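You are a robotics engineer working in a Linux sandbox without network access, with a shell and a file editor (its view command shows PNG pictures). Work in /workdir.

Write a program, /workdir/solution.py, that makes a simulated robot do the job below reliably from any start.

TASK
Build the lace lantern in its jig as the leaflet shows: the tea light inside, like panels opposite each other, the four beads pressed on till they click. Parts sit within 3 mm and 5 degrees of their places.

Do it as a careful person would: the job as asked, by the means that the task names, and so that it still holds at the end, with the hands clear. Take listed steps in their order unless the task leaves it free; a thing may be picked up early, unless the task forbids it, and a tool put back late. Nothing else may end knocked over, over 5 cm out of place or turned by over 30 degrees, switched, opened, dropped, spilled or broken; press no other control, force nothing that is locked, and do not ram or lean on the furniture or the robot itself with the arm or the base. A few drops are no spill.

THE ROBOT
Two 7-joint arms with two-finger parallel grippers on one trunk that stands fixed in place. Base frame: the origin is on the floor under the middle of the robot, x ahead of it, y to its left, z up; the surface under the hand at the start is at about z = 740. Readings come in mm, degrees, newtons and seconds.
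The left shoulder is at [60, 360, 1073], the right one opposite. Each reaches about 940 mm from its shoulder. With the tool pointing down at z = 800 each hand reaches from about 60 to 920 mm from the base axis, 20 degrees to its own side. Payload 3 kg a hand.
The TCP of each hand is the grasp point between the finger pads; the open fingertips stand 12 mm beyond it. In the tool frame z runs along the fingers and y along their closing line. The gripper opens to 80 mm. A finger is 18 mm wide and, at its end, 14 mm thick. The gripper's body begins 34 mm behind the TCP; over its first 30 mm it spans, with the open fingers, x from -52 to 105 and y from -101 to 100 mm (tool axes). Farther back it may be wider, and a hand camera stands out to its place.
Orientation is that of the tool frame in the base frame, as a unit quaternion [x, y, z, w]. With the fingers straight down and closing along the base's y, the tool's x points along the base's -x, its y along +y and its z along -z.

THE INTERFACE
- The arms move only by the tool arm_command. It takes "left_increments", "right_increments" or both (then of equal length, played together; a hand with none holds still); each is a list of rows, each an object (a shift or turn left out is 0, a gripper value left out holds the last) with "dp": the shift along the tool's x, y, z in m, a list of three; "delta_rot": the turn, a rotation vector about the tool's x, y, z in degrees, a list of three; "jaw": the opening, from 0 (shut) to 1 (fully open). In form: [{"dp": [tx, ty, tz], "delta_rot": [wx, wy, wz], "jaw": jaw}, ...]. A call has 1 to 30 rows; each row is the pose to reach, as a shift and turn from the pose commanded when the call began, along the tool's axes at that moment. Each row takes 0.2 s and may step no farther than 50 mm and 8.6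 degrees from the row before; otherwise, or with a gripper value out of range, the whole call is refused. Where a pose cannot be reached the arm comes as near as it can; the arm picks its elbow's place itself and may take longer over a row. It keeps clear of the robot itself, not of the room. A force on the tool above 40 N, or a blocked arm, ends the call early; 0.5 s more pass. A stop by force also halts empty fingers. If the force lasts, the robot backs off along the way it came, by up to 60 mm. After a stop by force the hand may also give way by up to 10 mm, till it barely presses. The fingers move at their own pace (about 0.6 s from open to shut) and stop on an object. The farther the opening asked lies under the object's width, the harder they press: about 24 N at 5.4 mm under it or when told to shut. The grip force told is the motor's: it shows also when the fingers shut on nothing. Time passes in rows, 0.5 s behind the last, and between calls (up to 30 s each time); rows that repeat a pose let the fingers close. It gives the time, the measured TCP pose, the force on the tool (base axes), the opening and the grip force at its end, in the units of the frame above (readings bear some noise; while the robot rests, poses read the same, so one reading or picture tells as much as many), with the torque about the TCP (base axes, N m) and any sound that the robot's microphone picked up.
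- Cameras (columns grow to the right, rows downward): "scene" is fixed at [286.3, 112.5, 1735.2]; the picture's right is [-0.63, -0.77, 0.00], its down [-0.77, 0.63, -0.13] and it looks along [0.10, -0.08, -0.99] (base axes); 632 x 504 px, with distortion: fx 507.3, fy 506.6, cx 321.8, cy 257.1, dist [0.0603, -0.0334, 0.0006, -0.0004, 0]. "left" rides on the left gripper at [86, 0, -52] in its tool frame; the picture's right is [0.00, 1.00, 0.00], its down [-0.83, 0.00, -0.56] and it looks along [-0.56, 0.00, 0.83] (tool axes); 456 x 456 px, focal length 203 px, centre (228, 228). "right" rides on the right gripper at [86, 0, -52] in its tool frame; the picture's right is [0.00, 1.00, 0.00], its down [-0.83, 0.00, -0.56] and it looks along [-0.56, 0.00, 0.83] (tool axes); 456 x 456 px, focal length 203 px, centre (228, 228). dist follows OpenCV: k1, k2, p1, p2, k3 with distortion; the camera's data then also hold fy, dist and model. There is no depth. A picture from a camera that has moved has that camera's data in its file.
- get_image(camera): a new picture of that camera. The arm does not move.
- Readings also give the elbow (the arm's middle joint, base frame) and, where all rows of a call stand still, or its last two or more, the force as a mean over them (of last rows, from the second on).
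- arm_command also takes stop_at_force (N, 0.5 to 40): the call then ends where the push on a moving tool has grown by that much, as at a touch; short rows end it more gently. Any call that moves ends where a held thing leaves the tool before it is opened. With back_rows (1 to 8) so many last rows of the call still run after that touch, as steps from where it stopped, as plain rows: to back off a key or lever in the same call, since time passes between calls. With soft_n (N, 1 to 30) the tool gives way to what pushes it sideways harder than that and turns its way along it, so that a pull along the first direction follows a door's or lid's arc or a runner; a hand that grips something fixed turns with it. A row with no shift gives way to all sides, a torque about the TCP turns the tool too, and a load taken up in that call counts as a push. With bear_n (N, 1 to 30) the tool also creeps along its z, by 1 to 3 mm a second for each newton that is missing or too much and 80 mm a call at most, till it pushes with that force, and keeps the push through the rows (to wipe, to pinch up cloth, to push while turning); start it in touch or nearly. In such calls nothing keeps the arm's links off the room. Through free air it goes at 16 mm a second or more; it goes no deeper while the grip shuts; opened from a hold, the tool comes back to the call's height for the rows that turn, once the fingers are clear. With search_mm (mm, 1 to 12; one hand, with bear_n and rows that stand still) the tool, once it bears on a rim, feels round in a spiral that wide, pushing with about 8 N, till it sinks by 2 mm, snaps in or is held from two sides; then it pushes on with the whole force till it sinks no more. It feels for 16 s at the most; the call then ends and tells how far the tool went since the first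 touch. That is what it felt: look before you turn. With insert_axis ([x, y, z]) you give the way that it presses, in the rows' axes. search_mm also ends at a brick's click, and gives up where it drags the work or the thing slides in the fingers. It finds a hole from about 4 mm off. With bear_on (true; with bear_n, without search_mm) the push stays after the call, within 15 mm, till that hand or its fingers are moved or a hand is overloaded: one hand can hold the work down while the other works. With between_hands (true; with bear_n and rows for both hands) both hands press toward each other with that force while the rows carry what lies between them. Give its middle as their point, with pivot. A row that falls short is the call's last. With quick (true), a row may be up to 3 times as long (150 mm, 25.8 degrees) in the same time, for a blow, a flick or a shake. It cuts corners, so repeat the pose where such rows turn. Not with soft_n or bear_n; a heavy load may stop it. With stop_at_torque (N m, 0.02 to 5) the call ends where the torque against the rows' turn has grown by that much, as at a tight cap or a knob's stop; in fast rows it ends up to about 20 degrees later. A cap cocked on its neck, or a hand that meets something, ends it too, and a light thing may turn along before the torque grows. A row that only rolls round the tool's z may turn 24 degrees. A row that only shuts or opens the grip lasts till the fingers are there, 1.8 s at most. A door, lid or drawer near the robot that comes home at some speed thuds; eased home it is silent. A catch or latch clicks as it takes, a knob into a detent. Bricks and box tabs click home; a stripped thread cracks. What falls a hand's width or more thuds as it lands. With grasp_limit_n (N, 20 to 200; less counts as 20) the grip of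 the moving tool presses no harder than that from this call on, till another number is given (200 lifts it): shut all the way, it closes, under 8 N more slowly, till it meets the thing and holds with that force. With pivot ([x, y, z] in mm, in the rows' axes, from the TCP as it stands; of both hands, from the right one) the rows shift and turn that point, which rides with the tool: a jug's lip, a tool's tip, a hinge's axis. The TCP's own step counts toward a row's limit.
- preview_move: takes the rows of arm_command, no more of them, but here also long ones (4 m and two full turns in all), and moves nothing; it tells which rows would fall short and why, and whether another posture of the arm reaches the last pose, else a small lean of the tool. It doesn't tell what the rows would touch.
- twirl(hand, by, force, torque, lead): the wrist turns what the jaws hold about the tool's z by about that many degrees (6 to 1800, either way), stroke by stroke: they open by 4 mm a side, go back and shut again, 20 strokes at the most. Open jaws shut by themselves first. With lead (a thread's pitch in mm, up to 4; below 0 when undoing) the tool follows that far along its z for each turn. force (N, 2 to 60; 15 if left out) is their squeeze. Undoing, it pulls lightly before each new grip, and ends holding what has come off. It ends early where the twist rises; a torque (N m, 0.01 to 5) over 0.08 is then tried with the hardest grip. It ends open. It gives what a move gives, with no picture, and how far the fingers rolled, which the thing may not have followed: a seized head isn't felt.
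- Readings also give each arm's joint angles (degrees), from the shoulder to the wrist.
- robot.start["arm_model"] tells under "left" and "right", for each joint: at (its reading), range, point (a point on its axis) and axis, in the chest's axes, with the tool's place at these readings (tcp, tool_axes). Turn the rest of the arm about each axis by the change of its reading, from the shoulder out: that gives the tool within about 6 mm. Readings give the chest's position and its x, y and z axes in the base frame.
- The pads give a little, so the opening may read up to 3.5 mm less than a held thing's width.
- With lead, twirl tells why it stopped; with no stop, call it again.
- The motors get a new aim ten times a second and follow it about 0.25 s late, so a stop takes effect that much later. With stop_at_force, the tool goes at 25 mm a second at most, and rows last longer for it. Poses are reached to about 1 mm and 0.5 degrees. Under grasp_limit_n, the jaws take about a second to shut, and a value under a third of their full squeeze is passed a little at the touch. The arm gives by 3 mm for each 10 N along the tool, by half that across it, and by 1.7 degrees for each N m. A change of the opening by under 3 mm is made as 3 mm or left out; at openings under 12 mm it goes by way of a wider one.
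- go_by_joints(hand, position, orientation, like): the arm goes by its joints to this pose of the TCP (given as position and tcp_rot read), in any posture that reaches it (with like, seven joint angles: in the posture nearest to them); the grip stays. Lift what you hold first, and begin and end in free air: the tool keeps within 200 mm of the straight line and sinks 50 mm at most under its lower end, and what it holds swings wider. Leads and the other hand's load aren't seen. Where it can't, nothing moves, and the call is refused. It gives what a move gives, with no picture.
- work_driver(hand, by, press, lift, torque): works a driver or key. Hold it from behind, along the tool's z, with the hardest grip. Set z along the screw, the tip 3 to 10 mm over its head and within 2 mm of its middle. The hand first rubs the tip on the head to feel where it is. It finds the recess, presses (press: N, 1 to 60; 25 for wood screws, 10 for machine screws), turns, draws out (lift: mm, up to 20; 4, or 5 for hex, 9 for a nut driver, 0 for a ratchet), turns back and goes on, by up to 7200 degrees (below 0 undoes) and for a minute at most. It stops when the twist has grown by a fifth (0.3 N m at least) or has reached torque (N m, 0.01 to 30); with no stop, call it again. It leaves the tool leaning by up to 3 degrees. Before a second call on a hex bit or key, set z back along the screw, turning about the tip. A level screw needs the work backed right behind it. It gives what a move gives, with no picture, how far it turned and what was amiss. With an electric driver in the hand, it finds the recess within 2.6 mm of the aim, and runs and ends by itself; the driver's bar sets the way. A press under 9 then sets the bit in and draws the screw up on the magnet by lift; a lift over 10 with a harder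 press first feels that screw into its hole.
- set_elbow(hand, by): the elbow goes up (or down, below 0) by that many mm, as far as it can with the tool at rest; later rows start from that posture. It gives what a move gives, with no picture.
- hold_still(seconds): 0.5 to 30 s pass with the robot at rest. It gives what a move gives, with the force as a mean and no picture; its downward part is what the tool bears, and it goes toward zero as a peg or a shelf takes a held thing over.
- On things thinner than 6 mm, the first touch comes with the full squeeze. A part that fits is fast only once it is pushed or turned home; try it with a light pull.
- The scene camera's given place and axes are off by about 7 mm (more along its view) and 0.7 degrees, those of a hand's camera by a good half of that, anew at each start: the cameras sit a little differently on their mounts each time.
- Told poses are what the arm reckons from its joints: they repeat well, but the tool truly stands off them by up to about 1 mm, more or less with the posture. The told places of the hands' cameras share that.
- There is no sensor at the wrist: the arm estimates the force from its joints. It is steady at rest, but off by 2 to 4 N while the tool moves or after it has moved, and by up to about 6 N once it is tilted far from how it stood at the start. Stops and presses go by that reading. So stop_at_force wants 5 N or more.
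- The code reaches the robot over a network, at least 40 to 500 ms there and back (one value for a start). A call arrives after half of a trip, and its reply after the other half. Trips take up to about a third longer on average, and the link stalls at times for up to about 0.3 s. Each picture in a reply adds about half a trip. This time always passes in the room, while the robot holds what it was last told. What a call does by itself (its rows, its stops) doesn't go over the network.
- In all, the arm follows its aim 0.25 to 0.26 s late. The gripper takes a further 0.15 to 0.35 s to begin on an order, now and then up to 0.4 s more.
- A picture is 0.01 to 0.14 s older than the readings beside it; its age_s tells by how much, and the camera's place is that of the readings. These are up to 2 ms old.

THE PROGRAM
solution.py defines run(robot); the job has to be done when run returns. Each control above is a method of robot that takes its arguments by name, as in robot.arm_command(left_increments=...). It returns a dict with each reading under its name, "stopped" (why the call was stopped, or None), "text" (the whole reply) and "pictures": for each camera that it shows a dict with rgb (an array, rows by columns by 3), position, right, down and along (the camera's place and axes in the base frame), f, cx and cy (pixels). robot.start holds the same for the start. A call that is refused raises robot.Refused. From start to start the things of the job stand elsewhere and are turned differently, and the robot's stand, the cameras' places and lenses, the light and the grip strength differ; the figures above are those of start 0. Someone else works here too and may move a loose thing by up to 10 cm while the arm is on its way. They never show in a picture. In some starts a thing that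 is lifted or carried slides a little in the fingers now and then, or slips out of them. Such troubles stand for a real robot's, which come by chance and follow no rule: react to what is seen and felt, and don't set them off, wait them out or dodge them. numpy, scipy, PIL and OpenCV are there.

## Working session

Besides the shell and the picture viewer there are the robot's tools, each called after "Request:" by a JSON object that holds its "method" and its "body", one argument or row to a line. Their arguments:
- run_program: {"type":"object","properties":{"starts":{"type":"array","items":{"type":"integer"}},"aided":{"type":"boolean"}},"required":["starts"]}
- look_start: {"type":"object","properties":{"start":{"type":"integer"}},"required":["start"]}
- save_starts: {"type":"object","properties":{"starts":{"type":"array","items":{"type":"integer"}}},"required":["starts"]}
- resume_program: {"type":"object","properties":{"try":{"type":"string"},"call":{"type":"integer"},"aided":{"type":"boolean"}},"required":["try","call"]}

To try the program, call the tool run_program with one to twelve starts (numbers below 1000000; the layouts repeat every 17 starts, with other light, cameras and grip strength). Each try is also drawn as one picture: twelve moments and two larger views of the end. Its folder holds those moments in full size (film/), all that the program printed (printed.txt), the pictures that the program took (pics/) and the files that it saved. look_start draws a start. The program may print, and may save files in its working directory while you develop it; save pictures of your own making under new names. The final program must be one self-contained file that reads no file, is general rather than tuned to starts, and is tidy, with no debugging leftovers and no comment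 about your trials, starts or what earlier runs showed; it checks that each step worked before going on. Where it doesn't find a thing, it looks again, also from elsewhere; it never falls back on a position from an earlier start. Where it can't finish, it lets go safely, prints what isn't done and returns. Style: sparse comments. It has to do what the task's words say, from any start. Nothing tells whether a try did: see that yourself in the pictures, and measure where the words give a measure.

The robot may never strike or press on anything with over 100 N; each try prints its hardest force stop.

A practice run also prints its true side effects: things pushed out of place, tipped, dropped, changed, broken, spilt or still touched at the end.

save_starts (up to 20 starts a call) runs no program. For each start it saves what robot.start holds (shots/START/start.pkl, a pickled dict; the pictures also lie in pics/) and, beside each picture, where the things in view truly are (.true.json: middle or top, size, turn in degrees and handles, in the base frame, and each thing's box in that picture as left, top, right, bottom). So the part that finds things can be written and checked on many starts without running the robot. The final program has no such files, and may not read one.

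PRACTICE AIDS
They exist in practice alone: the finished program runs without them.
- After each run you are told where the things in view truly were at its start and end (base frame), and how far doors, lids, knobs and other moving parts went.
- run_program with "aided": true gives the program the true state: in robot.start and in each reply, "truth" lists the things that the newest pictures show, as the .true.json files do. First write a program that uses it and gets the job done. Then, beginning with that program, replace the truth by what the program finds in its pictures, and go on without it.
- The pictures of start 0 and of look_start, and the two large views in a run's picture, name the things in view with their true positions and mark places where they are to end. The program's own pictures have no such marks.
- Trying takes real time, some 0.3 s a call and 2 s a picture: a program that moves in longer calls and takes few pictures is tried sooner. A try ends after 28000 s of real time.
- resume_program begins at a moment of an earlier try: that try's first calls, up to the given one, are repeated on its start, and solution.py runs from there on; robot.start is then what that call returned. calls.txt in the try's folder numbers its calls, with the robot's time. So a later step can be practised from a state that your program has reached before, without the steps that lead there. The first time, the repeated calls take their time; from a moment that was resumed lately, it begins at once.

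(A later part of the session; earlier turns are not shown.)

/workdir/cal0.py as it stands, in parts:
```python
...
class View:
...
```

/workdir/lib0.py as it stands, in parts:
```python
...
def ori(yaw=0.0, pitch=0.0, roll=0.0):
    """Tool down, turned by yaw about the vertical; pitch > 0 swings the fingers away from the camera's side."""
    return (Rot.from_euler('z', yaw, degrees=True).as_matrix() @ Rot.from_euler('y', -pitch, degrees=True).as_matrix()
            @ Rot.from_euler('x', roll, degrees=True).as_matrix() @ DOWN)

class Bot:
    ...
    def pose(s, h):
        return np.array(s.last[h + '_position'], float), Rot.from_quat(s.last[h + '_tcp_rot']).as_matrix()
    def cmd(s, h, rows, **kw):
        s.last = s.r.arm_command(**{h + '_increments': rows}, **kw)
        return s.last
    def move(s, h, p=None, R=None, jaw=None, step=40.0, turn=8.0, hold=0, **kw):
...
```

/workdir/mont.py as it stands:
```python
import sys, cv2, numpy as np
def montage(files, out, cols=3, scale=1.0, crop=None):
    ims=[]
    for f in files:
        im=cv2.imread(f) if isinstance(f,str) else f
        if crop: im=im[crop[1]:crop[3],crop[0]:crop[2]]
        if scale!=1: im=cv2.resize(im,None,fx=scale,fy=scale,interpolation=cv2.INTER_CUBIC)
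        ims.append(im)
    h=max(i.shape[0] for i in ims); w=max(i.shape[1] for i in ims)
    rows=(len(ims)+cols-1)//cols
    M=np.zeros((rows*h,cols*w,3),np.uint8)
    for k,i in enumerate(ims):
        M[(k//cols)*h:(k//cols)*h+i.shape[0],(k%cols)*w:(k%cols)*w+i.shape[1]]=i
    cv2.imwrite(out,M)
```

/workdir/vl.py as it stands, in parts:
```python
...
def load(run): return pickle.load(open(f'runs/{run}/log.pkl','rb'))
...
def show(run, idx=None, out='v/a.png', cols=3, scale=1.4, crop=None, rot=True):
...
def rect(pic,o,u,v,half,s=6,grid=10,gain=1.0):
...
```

View /workdir/v/a.png

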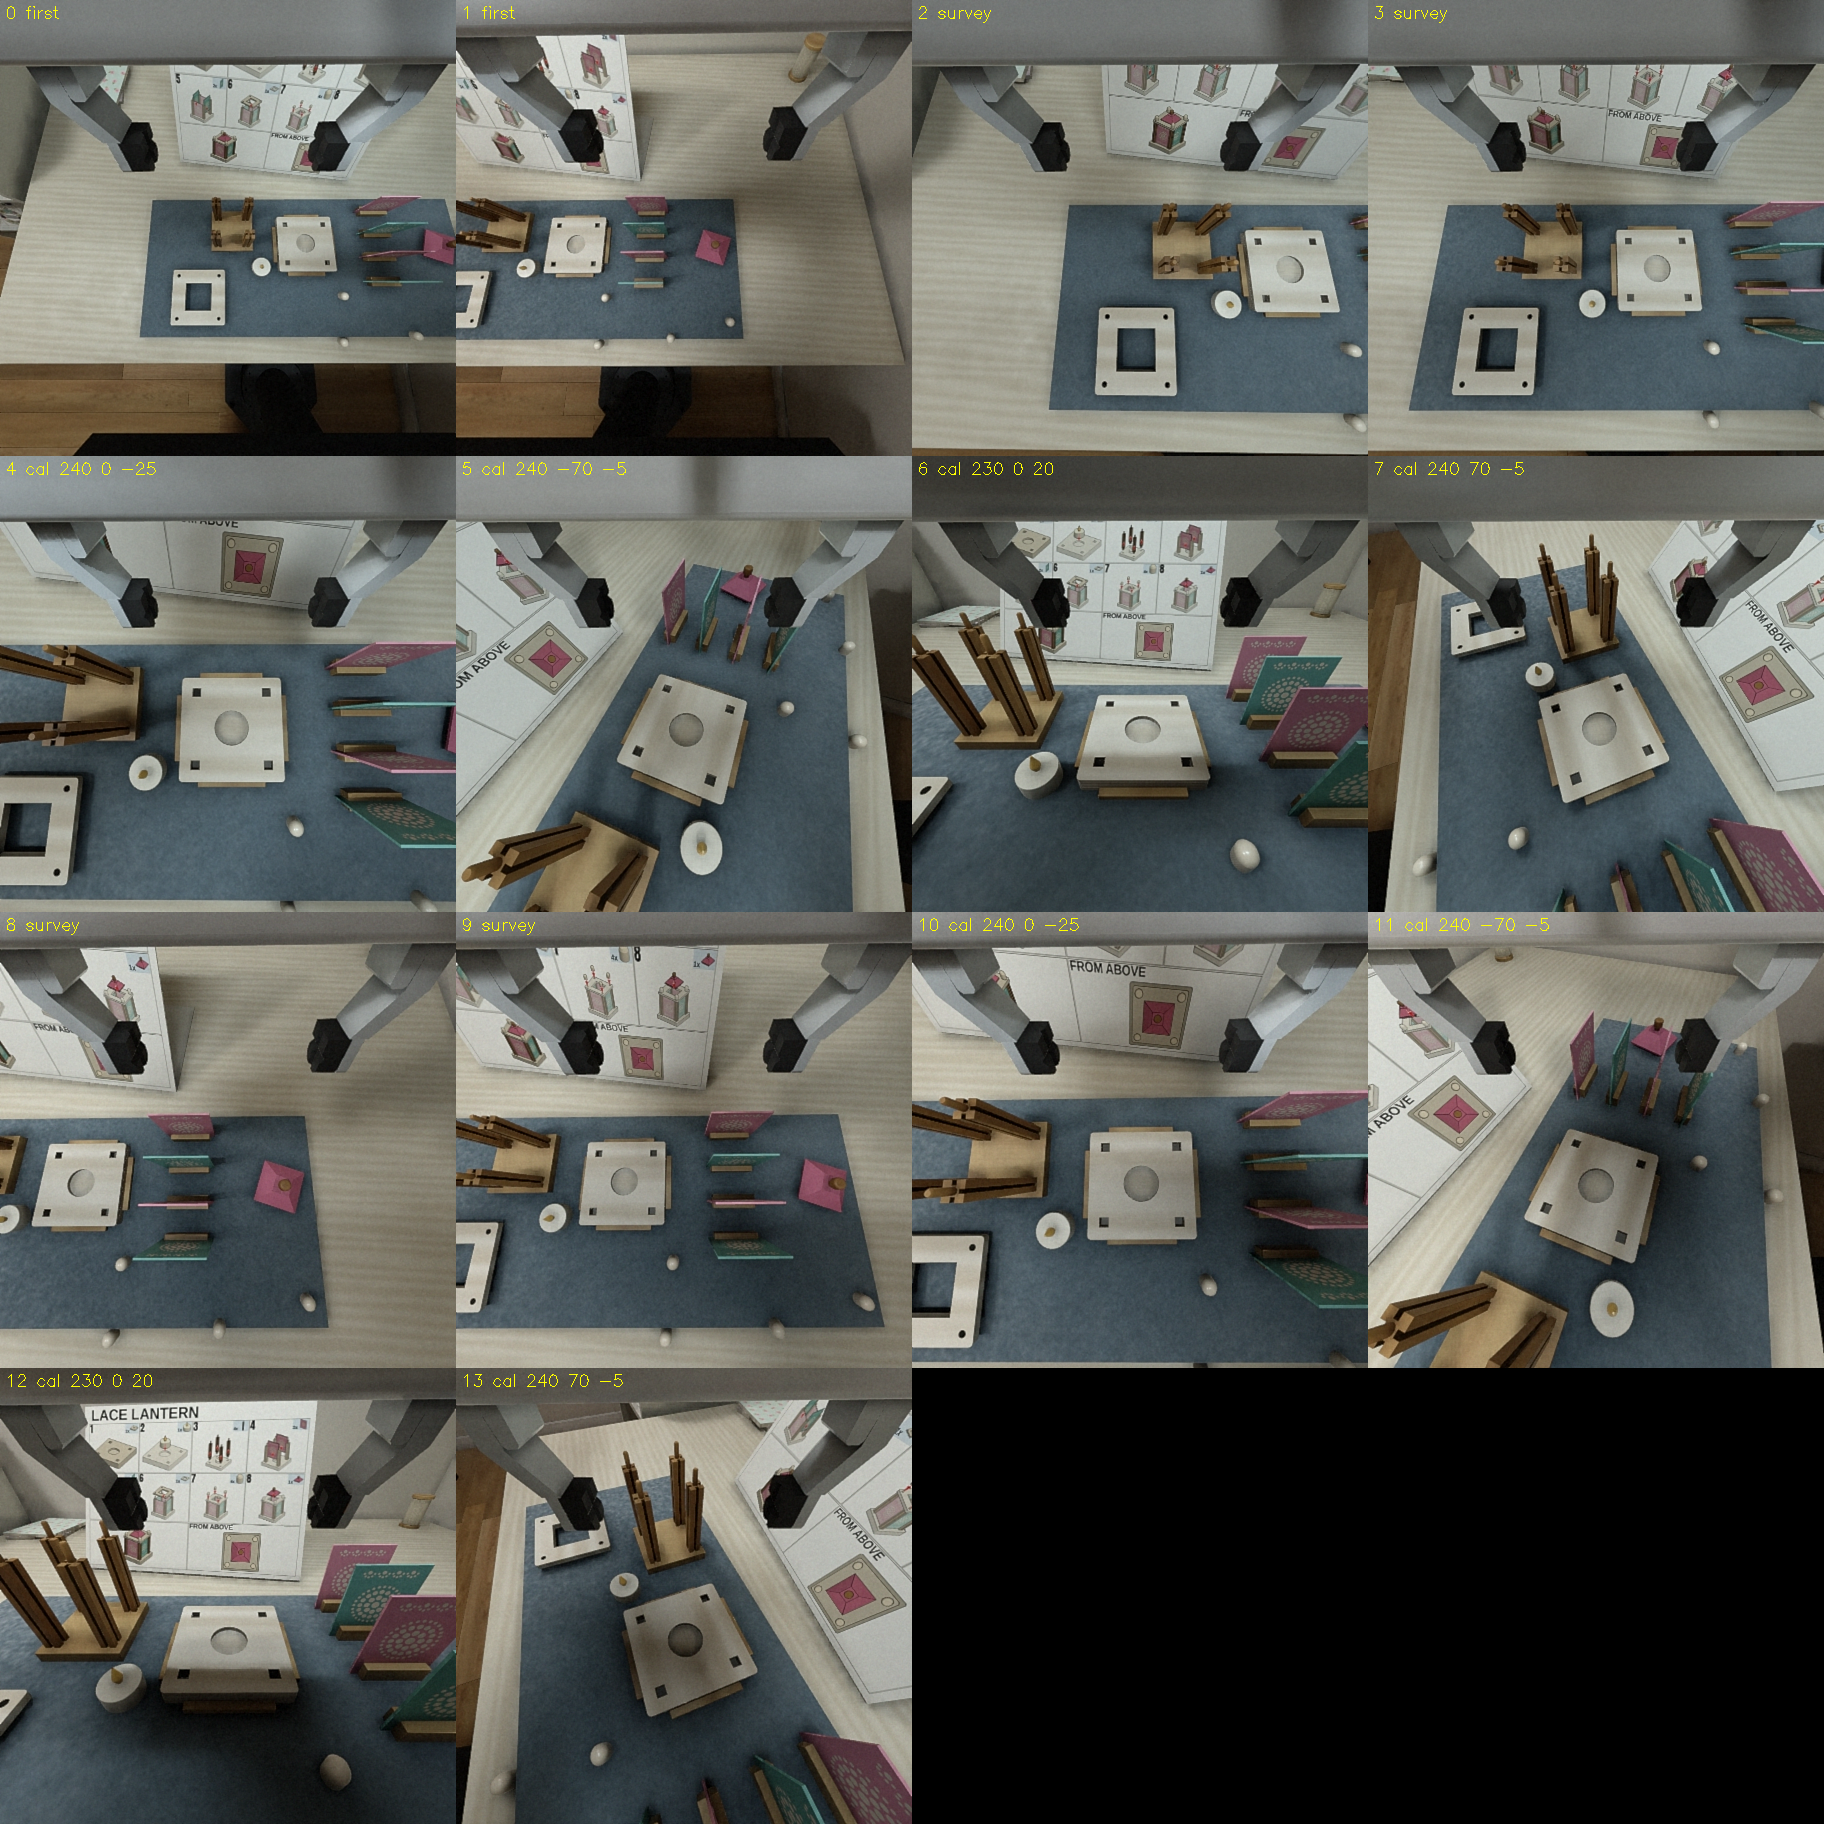

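```bash
cd /workdir; python3 -c "
from vl import *
show('011_start3',[14,15,26,27,29,30],cols=3,scale=1.35)
"
```

```text
(no output)
```

View /workdir/v/a.png

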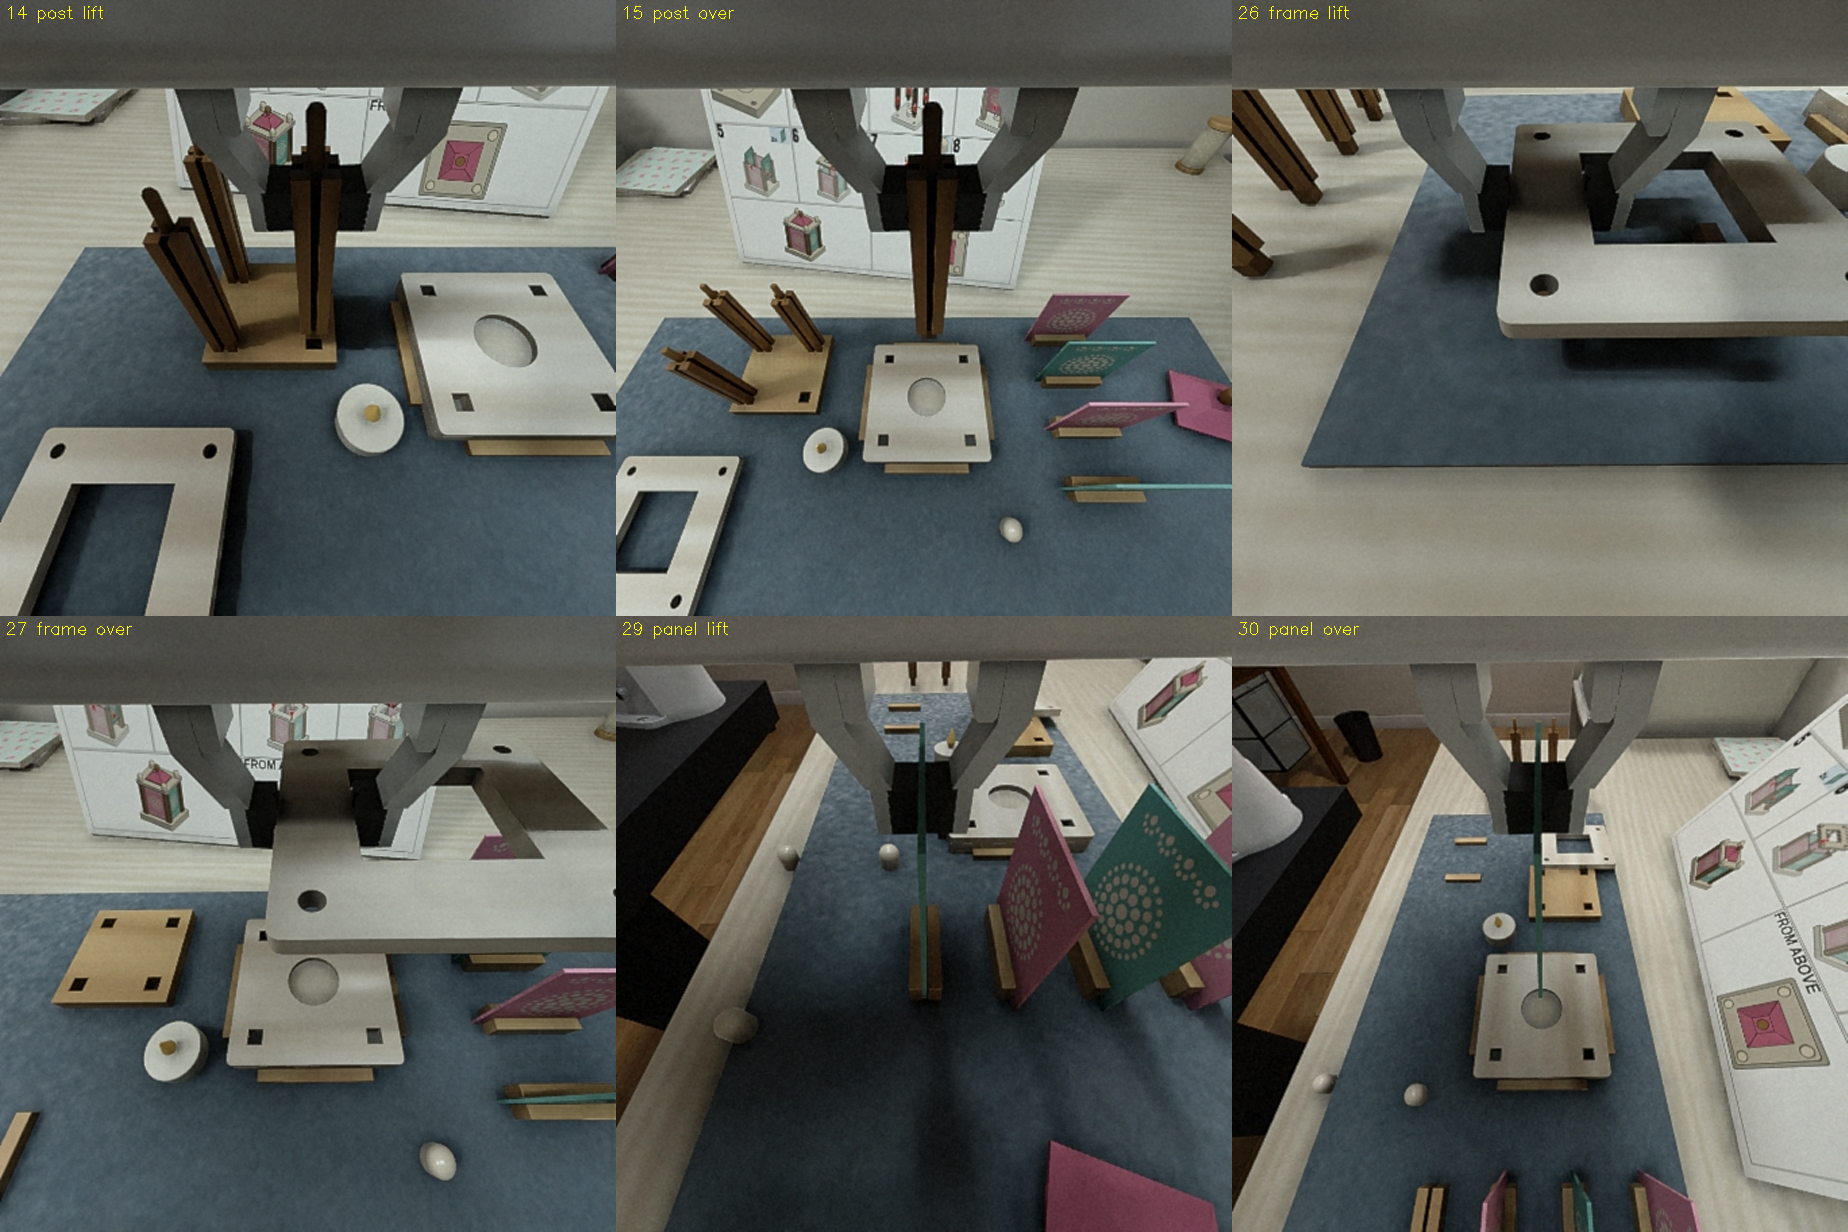

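```bash
cd /workdir; cp solution.py old_collect.py; cat lib0.py > solution.py; cat >> solution.py <<'E'

def run(robot):
    np.set_printoptions(precision=2, suppress=True, linewidth=200)
    b = Bot(robot); h='right'; f=open('out.txt','w')
    def P(*a): print(*a,file=f); f.flush()
    o=robot.preview_move(right_increments=[dict(dp=[0,0,0.05]),dict(dp=[0,0.1,0.05],delta_rot=[0,0,-90])]); P({k:v for k,v in o.items()})
    o=robot.preview_move(right_increments=[dict(dp=[0,0,0.05]),dict(dp=[0,0,0.05],delta_rot=[0,0,170]),dict(dp=[-0.6,0,0.05],delta_rot=[0,0,0])]); P({k:v for k,v in o.items()})
    o=robot.preview_move(right_increments=[dict(dp=[0,0.45,0.0])]); P({k:v for k,v in o.items()})
    b.move('left',[450,400,1080],ori())
    b.move(h,[480,-30,980],ori(90),hold=2)
    p0,R0=b.pose(h); cur=np.zeros(3)
    def go(pts,**kw):
        nonlocal cur
        b.cmd(h,[dict(dp=list(R0.T@(np.array(p)-cur)/1000)) for p in pts],**kw); cur=np.array(pts[-1],float)
        q,S=b.pose(h); return np.r_[q-p0-cur, Rot.from_matrix(S@R0.T).as_rotvec(degrees=True), b.last[h+'_contact_force']]
    for k in range(5):
        P('up  ',go([[0,0,10]]*2)); P('down',go([[0,0,z] for z in (8,6,4,2,0,0)]))
    for k in range(4):
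        P('far ',go([[30*np.cos(k*1.6),30*np.sin(k*1.6),20]]*2)); P('back',go([[0,0,10]]*3)); P('down',go([[0,0,z] for z in (8,6,4,2,0,0)]))
    for k in range(5):
        P('dith',go([[a*np.cos(i*2.2+k),a*np.sin(i*2.2+k),a*np.cos(i*3.1)] for i,a in enumerate(np.linspace(3,0,14))]))
    for k in range(10):
        x=0.3*(k+1)
        P('stepx',x,go([[x,0,4],[x,0,4],[x,0,2],[x,0,0],[x,0,0]]))
    for k in range(8):
        P('creep',go([cur+[0,0,-1]]*2))
    for k in range(8):
        P('side',go([cur+[0,0.4,0]]*2))
    for k in range(3):
        b.last=robot.hold_still(seconds=2); P('hold',b.pose(h)[0]-p0-cur)
    P(b.last['text']); P(robot.start['arm_model'])
E
```

```text
(no output)
```

Request:
{"method": "run_program", "body": {
  "starts": [0]
}}

```text
start 0: the program ran to its end; ended at 93 s after 61 calls; force stops 0; side effects: none; picture: runs/012_start0/film.png
truly, at the start (base frame, mm): lantern post middle [564.0, 115.0, 813.0], turned -90.0 degrees; lantern post middle [564.0, 175.0, 813.0], turned -90.0 degrees; lantern post middle [504.0, 115.0, 813.0], turned -90.0 degrees; lantern post middle [504.0, 175.0, 813.0], turned -90.0 degrees; pink lace panel middle [579.0, -175.0, 796.0], turned -90.0 degrees; pink lace panel middle [475.0, -175.0, 796.0], turned -90.0 degrees; teal lace panel middle [527.0, -175.0, 796.0], turned -90.0 degrees; teal lace panel middle [423.0, -175.0, 796.0], turned -90.0 degrees; battery tea light middle [388.0, -24.0, 767.0], turned 102.0 degrees; lantern top frame middle [394.0, 215.0, 760.0], turned -90.0 degrees; lantern roof middle [548.0, -306.0, 771.0], turned 118.0 degrees; pearl end bead middle [623.0, 61.0, 749.0], turned 47.0 degrees; pearl end bead middle [455.0, 134.0, 757.0], turned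 -22.0 degrees; pearl end bead middle [342.0, 110.0, 757.0], turned -60.0 degrees; pearl end bead middle [337.0, -244.0, 757.0], turned 175.0 degrees; lantern leaflet middle [781.0, -99.0, 873.0], turned -93.0 degrees
truly, at the end (base frame, mm): lantern post middle [564.0, 115.0, 813.0], turned -90.0 degrees; lantern post middle [564.0, 175.0, 813.0], turned -90.0 degrees; lantern post middle [504.0, 115.0, 813.0], turned -90.0 degrees; lantern post middle [504.0, 175.0, 813.0], turned -90.0 degrees; pink lace panel middle [579.0, -175.0, 796.0], turned -90.0 degrees; pink lace panel middle [475.0, -175.0, 796.0], turned -90.0 degrees; teal lace panel middle [527.0, -175.0, 796.0], turned -90.0 degrees; teal lace panel middle [423.0, -175.0, 796.0], turned -90.0 degrees; battery tea light middle [388.0, -24.0, 767.0], turned 102.0 degrees; lantern top frame middle [394.0, 215.0, 760.0], turned -90.0 degrees; pearl end bead middle [623.0, 61.0, 749.0], turned 47.0 degrees; pearl end bead middle [455.0, 134.0, 757.0], turned -22.0 degrees; pearl end bead middle [342.0, 110.0, 757.0], turned -60.0 degrees; lantern base middle [504.0, -15.0, 757.0], turned -90.0 degrees; lantern project board middle [464.0, -15.0, 753.0], turned -90.0 degrees; lantern leaflet middle [781.0, -99.0, 873.0], turned -93.0 degrees
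```

```bash
cd /workdir; cat runs/012_start0/out.txt | cut -c1-1800
```

```text
{'stopped': None, 'text': 'every row is in reach', 'every row is in reach': '', 'pictures': {}}
{'stopped': None, 'text': 'right hand would fall short: row 2, 3 (row 2: joint 2, 7 at its end (1 is at the shoulder); short by 1.0 mm and 23.0 degrees; no clear posture reaches the last pose from here)', 'right hand would fall short': 'row 2, 3 (row 2: joint 2, 7 at its end (1 is at the shoulder); short by 1.0 mm and 23.0 degrees; no clear posture reaches the last pose from here)', 'pictures': {}}
{'stopped': None, 'text': 'right hand would fall short: row 1 (row 1: the arm would meet the other arm; short by 90.0 mm and 0.0 degrees; no clear posture reaches the last pose from here; it does with the tool turned by [30.0, 0.0, 0.0] degrees about the base axes)', 'right hand would fall short': 'row 1 (row 1: the arm would meet the other arm; short by 90.0 mm and 0.0 degrees; no clear posture reaches the last pose from here; it does with the tool turned by [30.0, 0.0, 0.0] degrees about the base axes)', 'pictures': {}}
up   [ 0.1  -0.3  -0.2   0.    0.   -0.16 -0.3  -0.4  -0.2 ]
down [ 0.5  -0.1   0.    0.    0.   -0.16  0.3   0.8   0.4 ]
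up   [ 0.4  -0.3   0.    0.    0.   -0.16  1.2   0.    0.2 ]
down [ 0.6  -0.1   0.5   0.    0.   -0.16  0.2   0.9   0.7 ]
up   [ 0.5  -0.4   0.    0.    0.   -0.16 -0.2  -0.3  -0.3 ]
down [ 0.4  -0.2   0.5   0.    0.   -0.16  0.   -0.2   0.4 ]
up   [ 0.3  -0.4  -0.2   0.    0.   -0.16  0.6   0.2  -0.3 ]
down [ 0.8  -0.3   0.    0.    0.   -0.16  0.2  -0.7   0.4 ]
up   [ 0.3  -0.3  -0.2   0.    0.   -0.16  0.7  -0.3   1.1 ]
down [ 0.8  -0.3   0.6   0.    0.   -0.16  0.1  -0.4  -0.2 ]
far  [ 0.   -0.7  -0.1   0.    0.   -0.16 -0.7   0.6   0.1 ]
back [ 0.2  -0.7   0.3   0.    0.   -0.16  0.9   1.1  -0.9 ]
down [ 0.6  -0.5   0.4   0.    0.   -0.16  0.5   0.4   1.  ]
far  [ 0.68 -0.29  0.    0.    0.   -0.16  0.4   0.1   0.9 ]
back [-0.1  -0.7   0.2   0.    0.   -0.16  0.5  -1.   -1.1 ]
down [ 0.6  -0.4   0.2   0.    0.   -0.16  0.2   0.    0.7 ]
far  [ 0.25 -0.15 -0.3  -0.08 -0.08 -0.16  0.4   0.8   0.4 ]
back [ 0.3  -0.6  -0.5   0.    0.   -0.16 -0.4  -0.1  -0.3 ]
down [ 0.5  -0.7   0.5   0.    0.   -0.16  0.4   0.4   1.  ]
far  [ 0.08 -0.82  0.4   0.    0.   -0.16  0.2   0.6   0.4 ]
back [ 0.   -0.3  -0.1   0.    0.   -0.16 -1.    0.6   0.2 ]
down [ 0.2  -0.1   0.    0.    0.   -0.16  0.5   0.   -0.3 ]
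dith [ 0.4  -0.6   0.1   0.    0.   -0.16  0.   -0.7   0.6 ]
dith [ 0.1  -0.3   0.8   0.    0.   -0.16 -0.4   0.6   1.3 ]
dith [ 0.3  -0.7   0.4   0.    0.   -0.16  0.3  -0.2  -0.6 ]
dith [ 0.5  -0.1   0.1   0.    0.   -0.16 -0.4  -0.2   0.2 ]
dith [ 0.3  -0.8   0.2   0.    0.   -0.16 -0.6   0.4   1.  ]
stepx 0.3 [ 0.1  -0.7   0.4   0.    0.   -0.16  0.7   0.2   1.6 ]
stepx 0.6 [ 0.6   0.2   0.4   0.    0.   -0.16 -0.6  -1.3   1.8 ]
stepx 0.8999999999999999 [ 0.6  -0.2   0.7   0.    0.   -0.16  1.1   0.7  -0.3 ]
stepx 1.2 [ 0.3  -0.1   0.2   0.    0.   -0.16 -0.1   0.3   0.5 ]
stepx 1.5 [ 0.3  -0.6   0.1   0.    0.   -0.16  0.3  -0.1   0.5 ]
stepx 1.7999999999999998 [ 0.1  -0.6   0.4   0.    0.   -0.16 -0.3  -1.    0.  ]
stepx 2.1 [ 0.4  -1.1   0.    0.    0.   -0.16 -0.4   0.    0.8 ]
stepx 2.4 [ 0.6  -0.2   0.6   0.    0.   -0.16 -0.1  -0.5  -0.1 ]
stepx 2.6999999999999997 [ 0.4  -0.1   0.1   0.    0.   -0.16  0.3  -0.2   0.8 ]
stepx 3.0 [-0.1  -0.1   0.7   0.    0.   -0.16 -0.4   0.1   0.3 ]
creep [ 0.   -0.2   0.5   0.    0.   -0.16 -0.2  -0.1   0.3 ]
creep [ 0.2  -0.3   0.    0.    0.   -0.16 -0.6  -0.8   1.2 ]
creep [ 0.   -0.5  -0.2   0.    0.   -0.16  0.8  -0.1   0.6 ]
creep [ 0.3  -0.4   0.1   0.    0.   -0.16  0.6  -0.3   0.2 ]
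creep [ 0.   -0.3  -0.1   0.    0.   -0.16  0.7  -0.3   0.1 ]
creep [ 0.2  -0.4  -0.2   0.    0.   -0.16  0.   -0.3   0.1 ]
creep [ 0.1  -0.4  -0.2   0.    0.   -0.16  0.7  -0.3   0.1 ]
creep [ 0.2  -0.5  -0.2   0.    0.   -0.16  0.5   0.3   0.3 ]
side [ 0.1  -0.9  -0.2   0.    0.   -0.16  0.5   0.2   0.3 ]
side [ 0.5  -0.5  -0.1   0.    0.   -0.16  0.6   0.1   0.5 ]
side [ 0.6  -0.9  -0.1   0.    0.   -0.16  0.7   0.1   0.5 ]
side [ 0.   -0.5   0.    0.    0.   -0.16  1.2  -0.3  -0.3 ]
side [ 0.4  -0.5   0.1   0.    0.   -0.16  0.4   0.8   0.1 ]
side [ 0.4  -0.9   0.2   0.    0.   -0.16  0.3   0.7   0.  ]
side [ 0.7  -0.6   0.    0.    0.   -0.16  1.3   0.2  -0.3 ]
side [ 0.2  -0.5  -0.1   0.    0.   -0.16  1.3  -1.2  -0.8 ]
hold [ 0.2 -0.5 -0.1]
hold [ 0.2 -0.5 -0.1]
hold [ 0.2 -0.5 -0.1]
time_s: 92.7
left_position: [450.7, 399.5, 1079.9]
left_tcp_rot: [-0.001, 1.0, 0.0, 0.0]
left_contact_force: [-1.4, -0.8, -2.1]
left_mean force: [-1.41, -0.82, -1.99]
left_wrist_torque: [0.07, -0.15, 0.18]
left_gripper_width: 79.9
left_grasp_force: 0.0
left_joint angles: [-1.9, -27.8, -3.5, 145.2, -1.8, 62.5, -4.2]
left_elbow: [-15.1, 363.0, 1390.9]
right_position: [482.9, -26.7, 972.0]
right_tcp_rot: [0.707, -0.707, 0.0, 0.0]
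right_contact_force: [1.3, -1.2, -0.9]
right_mean force: [1.22, -1.27, -0.84]
right_wrist_torque: [0.29, 0.21, -0.08]
right_gripper_width: 79.9
right_grasp_force: 0.1
right_joint angles: [20.6, 5.8, 17.8, 127.3, -2.4, 47.2, -50.0]
right_elbow: [154.1, -298.2, 1379.0]
chest position: [0.3, 0.1, 1073.0]
chest axes: [[1.0, 0.0, 0.0], [0.0, 1.0, 0.0], [0.0, 0.0, 1.0]]
{'left': {'at': [3.68, -14.02, 4.94, 137.23, 1.44, 56.74, 7.71], 'range': [[-164.0, 164.0], [-99.0, 99.0], [-164.0, 164.0], [6.0, 174.0], [-164.0, 164.0], [-33.0, 179.0], [-209.0, 119.0]], 'point': [[60.0, 360.0, 0.0], [60.0, 360.0, 0.0], [-16.4, 364.9, 306.6], [62.7, 352.7, 326.5], [425.5, 301.7, 185.0], [425.5, 301.7, 185.0], [512.7, 289.9, 78.0]], 'axis': [[0.0, 0.0, -1.0], [0.0641, 0.9979, 0.0], [0.2418, -0.0155, -0.9702], [0.1472, 0.9889, 0.0209], [-0.8288, 0.1118, 0.5482], [0.1336, 0.991, -0.0001], [-0.0002, 0.0001, 1.0]], 'slides': [False, False, False, False, False, False, False], 'tcp': [512.8, 289.9, -22.0], 'tool_axes': [[-1.0, -0.0005, -0.0002], [-0.0005, 1.0, -0.0001], [0.0002, -0.0001, -1.0]]}, 'right': {'at': [13.36, 3.78, 5.21, 121.57, -0.42, 54.71, 18.77], 'range': [[-164.0, 164.0], [-99.0, 99.0], [-164.0, 164.0], [6.0, 174.0], [-164.0, 164.0], [-33.0, 179.0], [-209.0, 119.0]], 'point': [[60.0, -360.0, 0.0], [60.0, -360.0, 0.0], [80.3, -355.2, 315.3], [158.3, -329.0, 309.9], [500.2, -213.2, 155.1], [500.2, -213.2, 155.1], [583.5, -184.9, 48.0]], 'axis': [[0.0, 0.0, 1.0], [-0.231, 0.973, 0.0], [0.0642, 0.0152, 0.9978], [-0.3182, 0.948, 0.006], [0.7723, 0.2629, -0.5784], [-0.3222, 0.9467, 0.0], [-0.0007, -0.0002, -1.0]], 'slides': [False, False, False, False, False, False, False], 'tcp': [583.4, -184.9, -52.0], 'tool_axes': [[-1.0, -0.0005, 0.0007], [-0.0005, 1.0, -0.0002], [-0.0007, -0.0002, -1.0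]]}}
```

```bash
cd /workdir
python3 -c "
from vl import *
for r in ('003_start0','010_start0'):
    L=load(r); print([(i,l[0],l[1]) for i,l in enumerate(L)])
show('003_start0',cols=5,scale=0.8)
"
```

```text
[(0, 'posts top', 'left'), (1, 'post top', 'left'), (2, 'post oblique', 'left'), (3, 'post side', 'left'), (4, 'frame top', 'left'), (5, 'frame side', 'left'), (6, 'bead side', 'left'), (7, 'base top', 'right'), (8, 'base oblique', 'right'), (9, 'light side', 'right'), (10, 'panel side', 'right'), (11, 'panel top', 'right'), (12, 'roof top', 'right'), (13, 'roof side', 'right'), (14, 'panel edge', 'right')]
[(0, 'above', 'left'), (1, 'open', 'left'), (2, 'lifted', 'left'), (3, 'lifted', 'left'), (4, 'hover', 'left'), (5, 'down', 'left'), (6, 'released', 'left'), (7, 'above', 'left'), (8, 'above', 'left'), (9, 'open', 'left'), (10, 'shut', 'left'), (11, 'lifted', 'left'), (12, 'hover', 'left'), (13, 'down', 'left'), (14, 'released', 'left'), (15, 'above', 'left'), (16, 'open', 'left'), (17, 'shut', 'left'), (18, 'lifted', 'left'), (19, 'hover', 'left'), (20, 'down', 'left'), (21, 'released', 'left'), (22, 'above', 'right'), (23, 'above', 'right'), (24, 'open', 'right'), (25, 'shut', 'right'), (26, 'lifted', 'right'), (27, 'roof underside', 'left'), (28, 'lantern side', 'left'), (29, 'hover', 'right'), (30, 'down', 'right'), (31, 'above', 'right'), (32, 'side', 'left')]
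```

View /workdir/v/a.png

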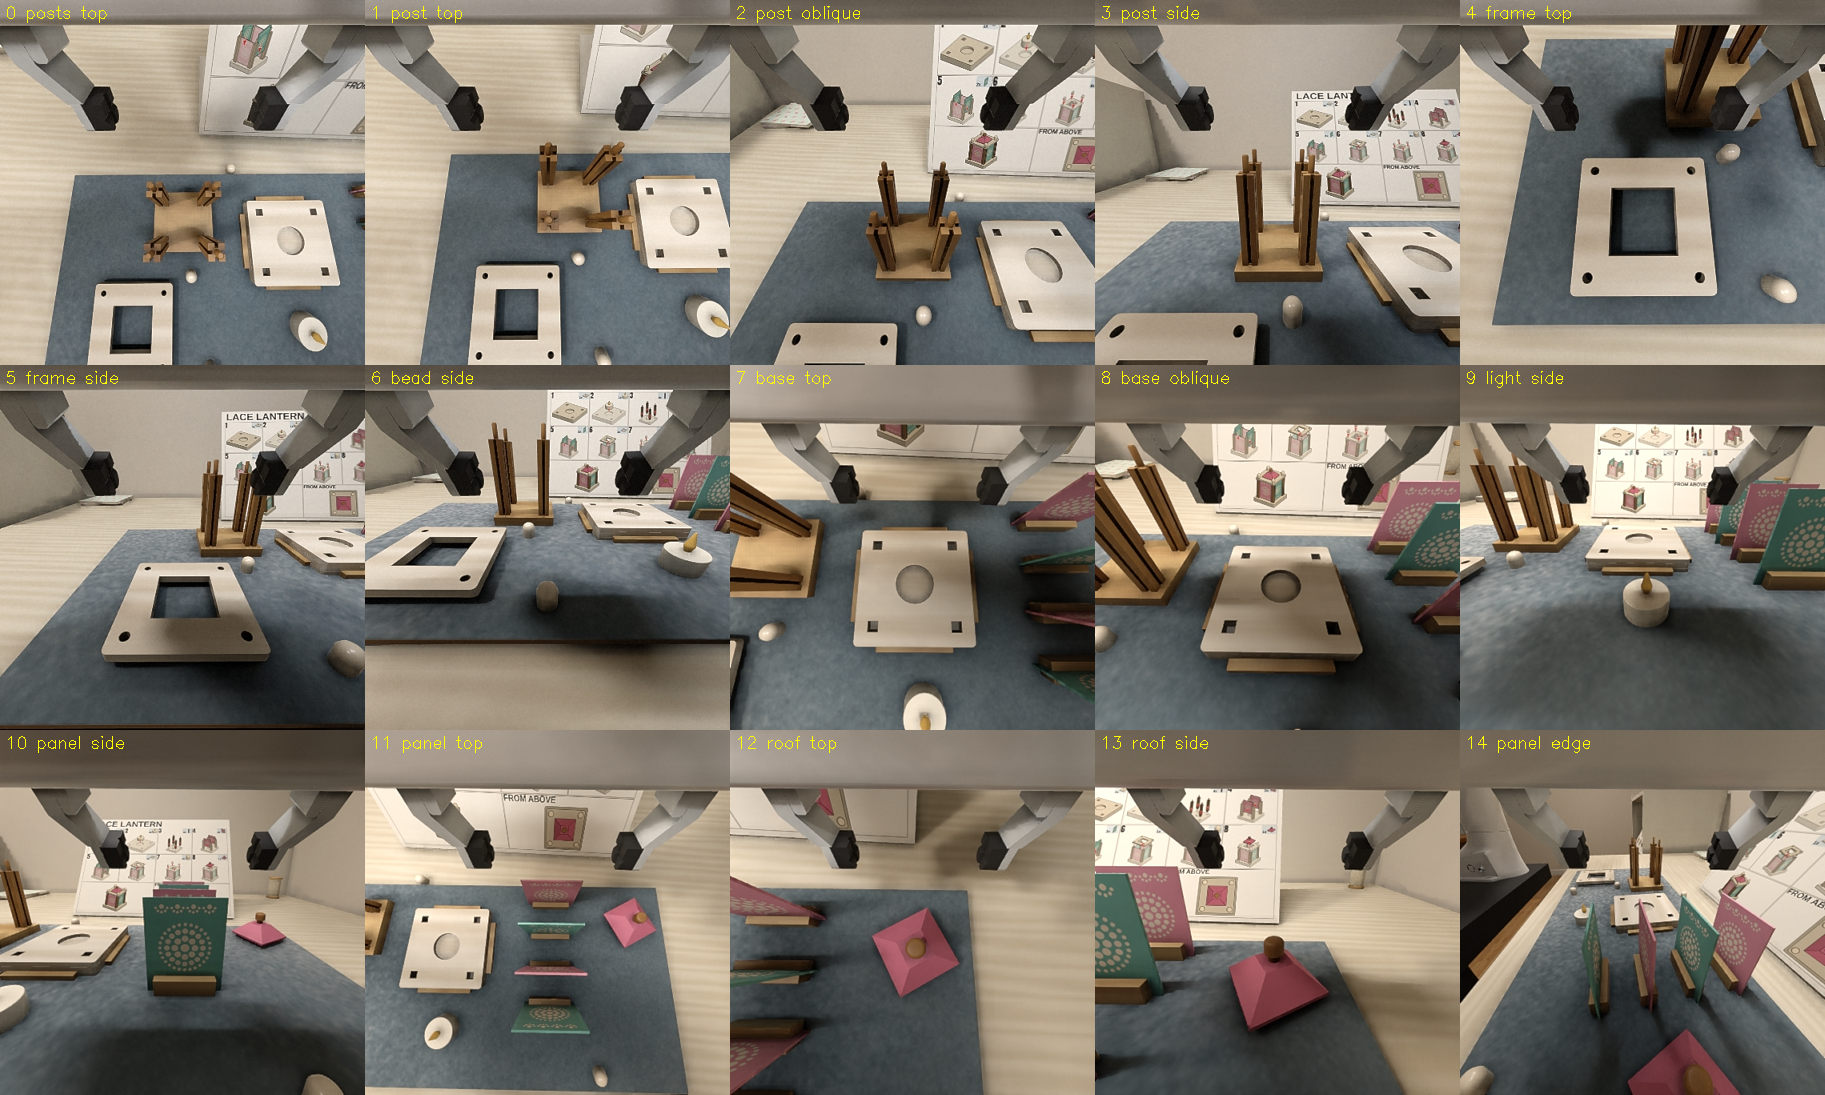

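```bash
cd /workdir; cat > t_shape.py <<'E'
from vl import *
from cal0 import View, rz
from scipy.spatial.transform import Rotation as Rot
M={'right':np.array([3.3,2.1,-6.9,-.28,0,-.28]),'left':np.array([1.4,1.45,5.14,.18,-.03,.35])}
def fix(pic,h):
    v=View(pic); m=M[h]; R=v.R@Rot.from_rotvec(m[3:],degrees=True).as_matrix()
    q=dict(pic); q['position']=v.p+v.R@m[:3]; q['right'],q['down'],q['along']=R.T; return q
def side(run,i,c,half,s,gain=1.6):
    t,h,pic,st=load(run)[i]; pic=fix(pic,h); d=np.array(c)-pic['position']; el=np.degrees(np.arctan2(-d[2],np.hypot(*d[:2]))); print(run,i,t,'elev',el,st[h+'_position'])
    d/=np.linalg.norm(d); u=np.cross(d,[0,0,1]); u/=np.linalg.norm(u)
    return rect(pic,c,u,np.cross(d,u),half,s,5,gain)
ims=[side('003_start0',6,[341,111,757],20,14,2.5),side('003_start0',9,[388,-24,767],35,8),side('003_start0',13,[548,-306,771],47,6)]
L=load('010_start0'); print(L[26][3]['right_position'])
p=np.array(L[27][3]['right_position'])+[-1,1.6,-22]
ims+=[side('010_start0',27,p,47,6,2.5),side('010_start0',28,[460,27,881],20,14),side('010_start0',32,[503,-14,881],70,4)]
montage(ims,'v/a.png',3)
E
python3 t_shape.py
```

```text
003_start0 6 bead side elev 46.833726944050014 [352.0, 109.3, 839.9]
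003_start0 9 light side elev 41.22068048302711 [390.4, -23.7, 849.8]
003_start0 13 roof side elev 35.8870271021863 [534.5, -306.3, 859.3]
[545.5, -305.9, 964.1]
010_start0 27 roof underside elev 5.886129208899406 [505.4, 121.0, 1001.9]
010_start0 28 lantern side elev 5.389009206190898 [504.2, 122.7, 940.7]
010_start0 32 side elev 4.5301966232414586 [504.1, 123.0, 940.8]
```

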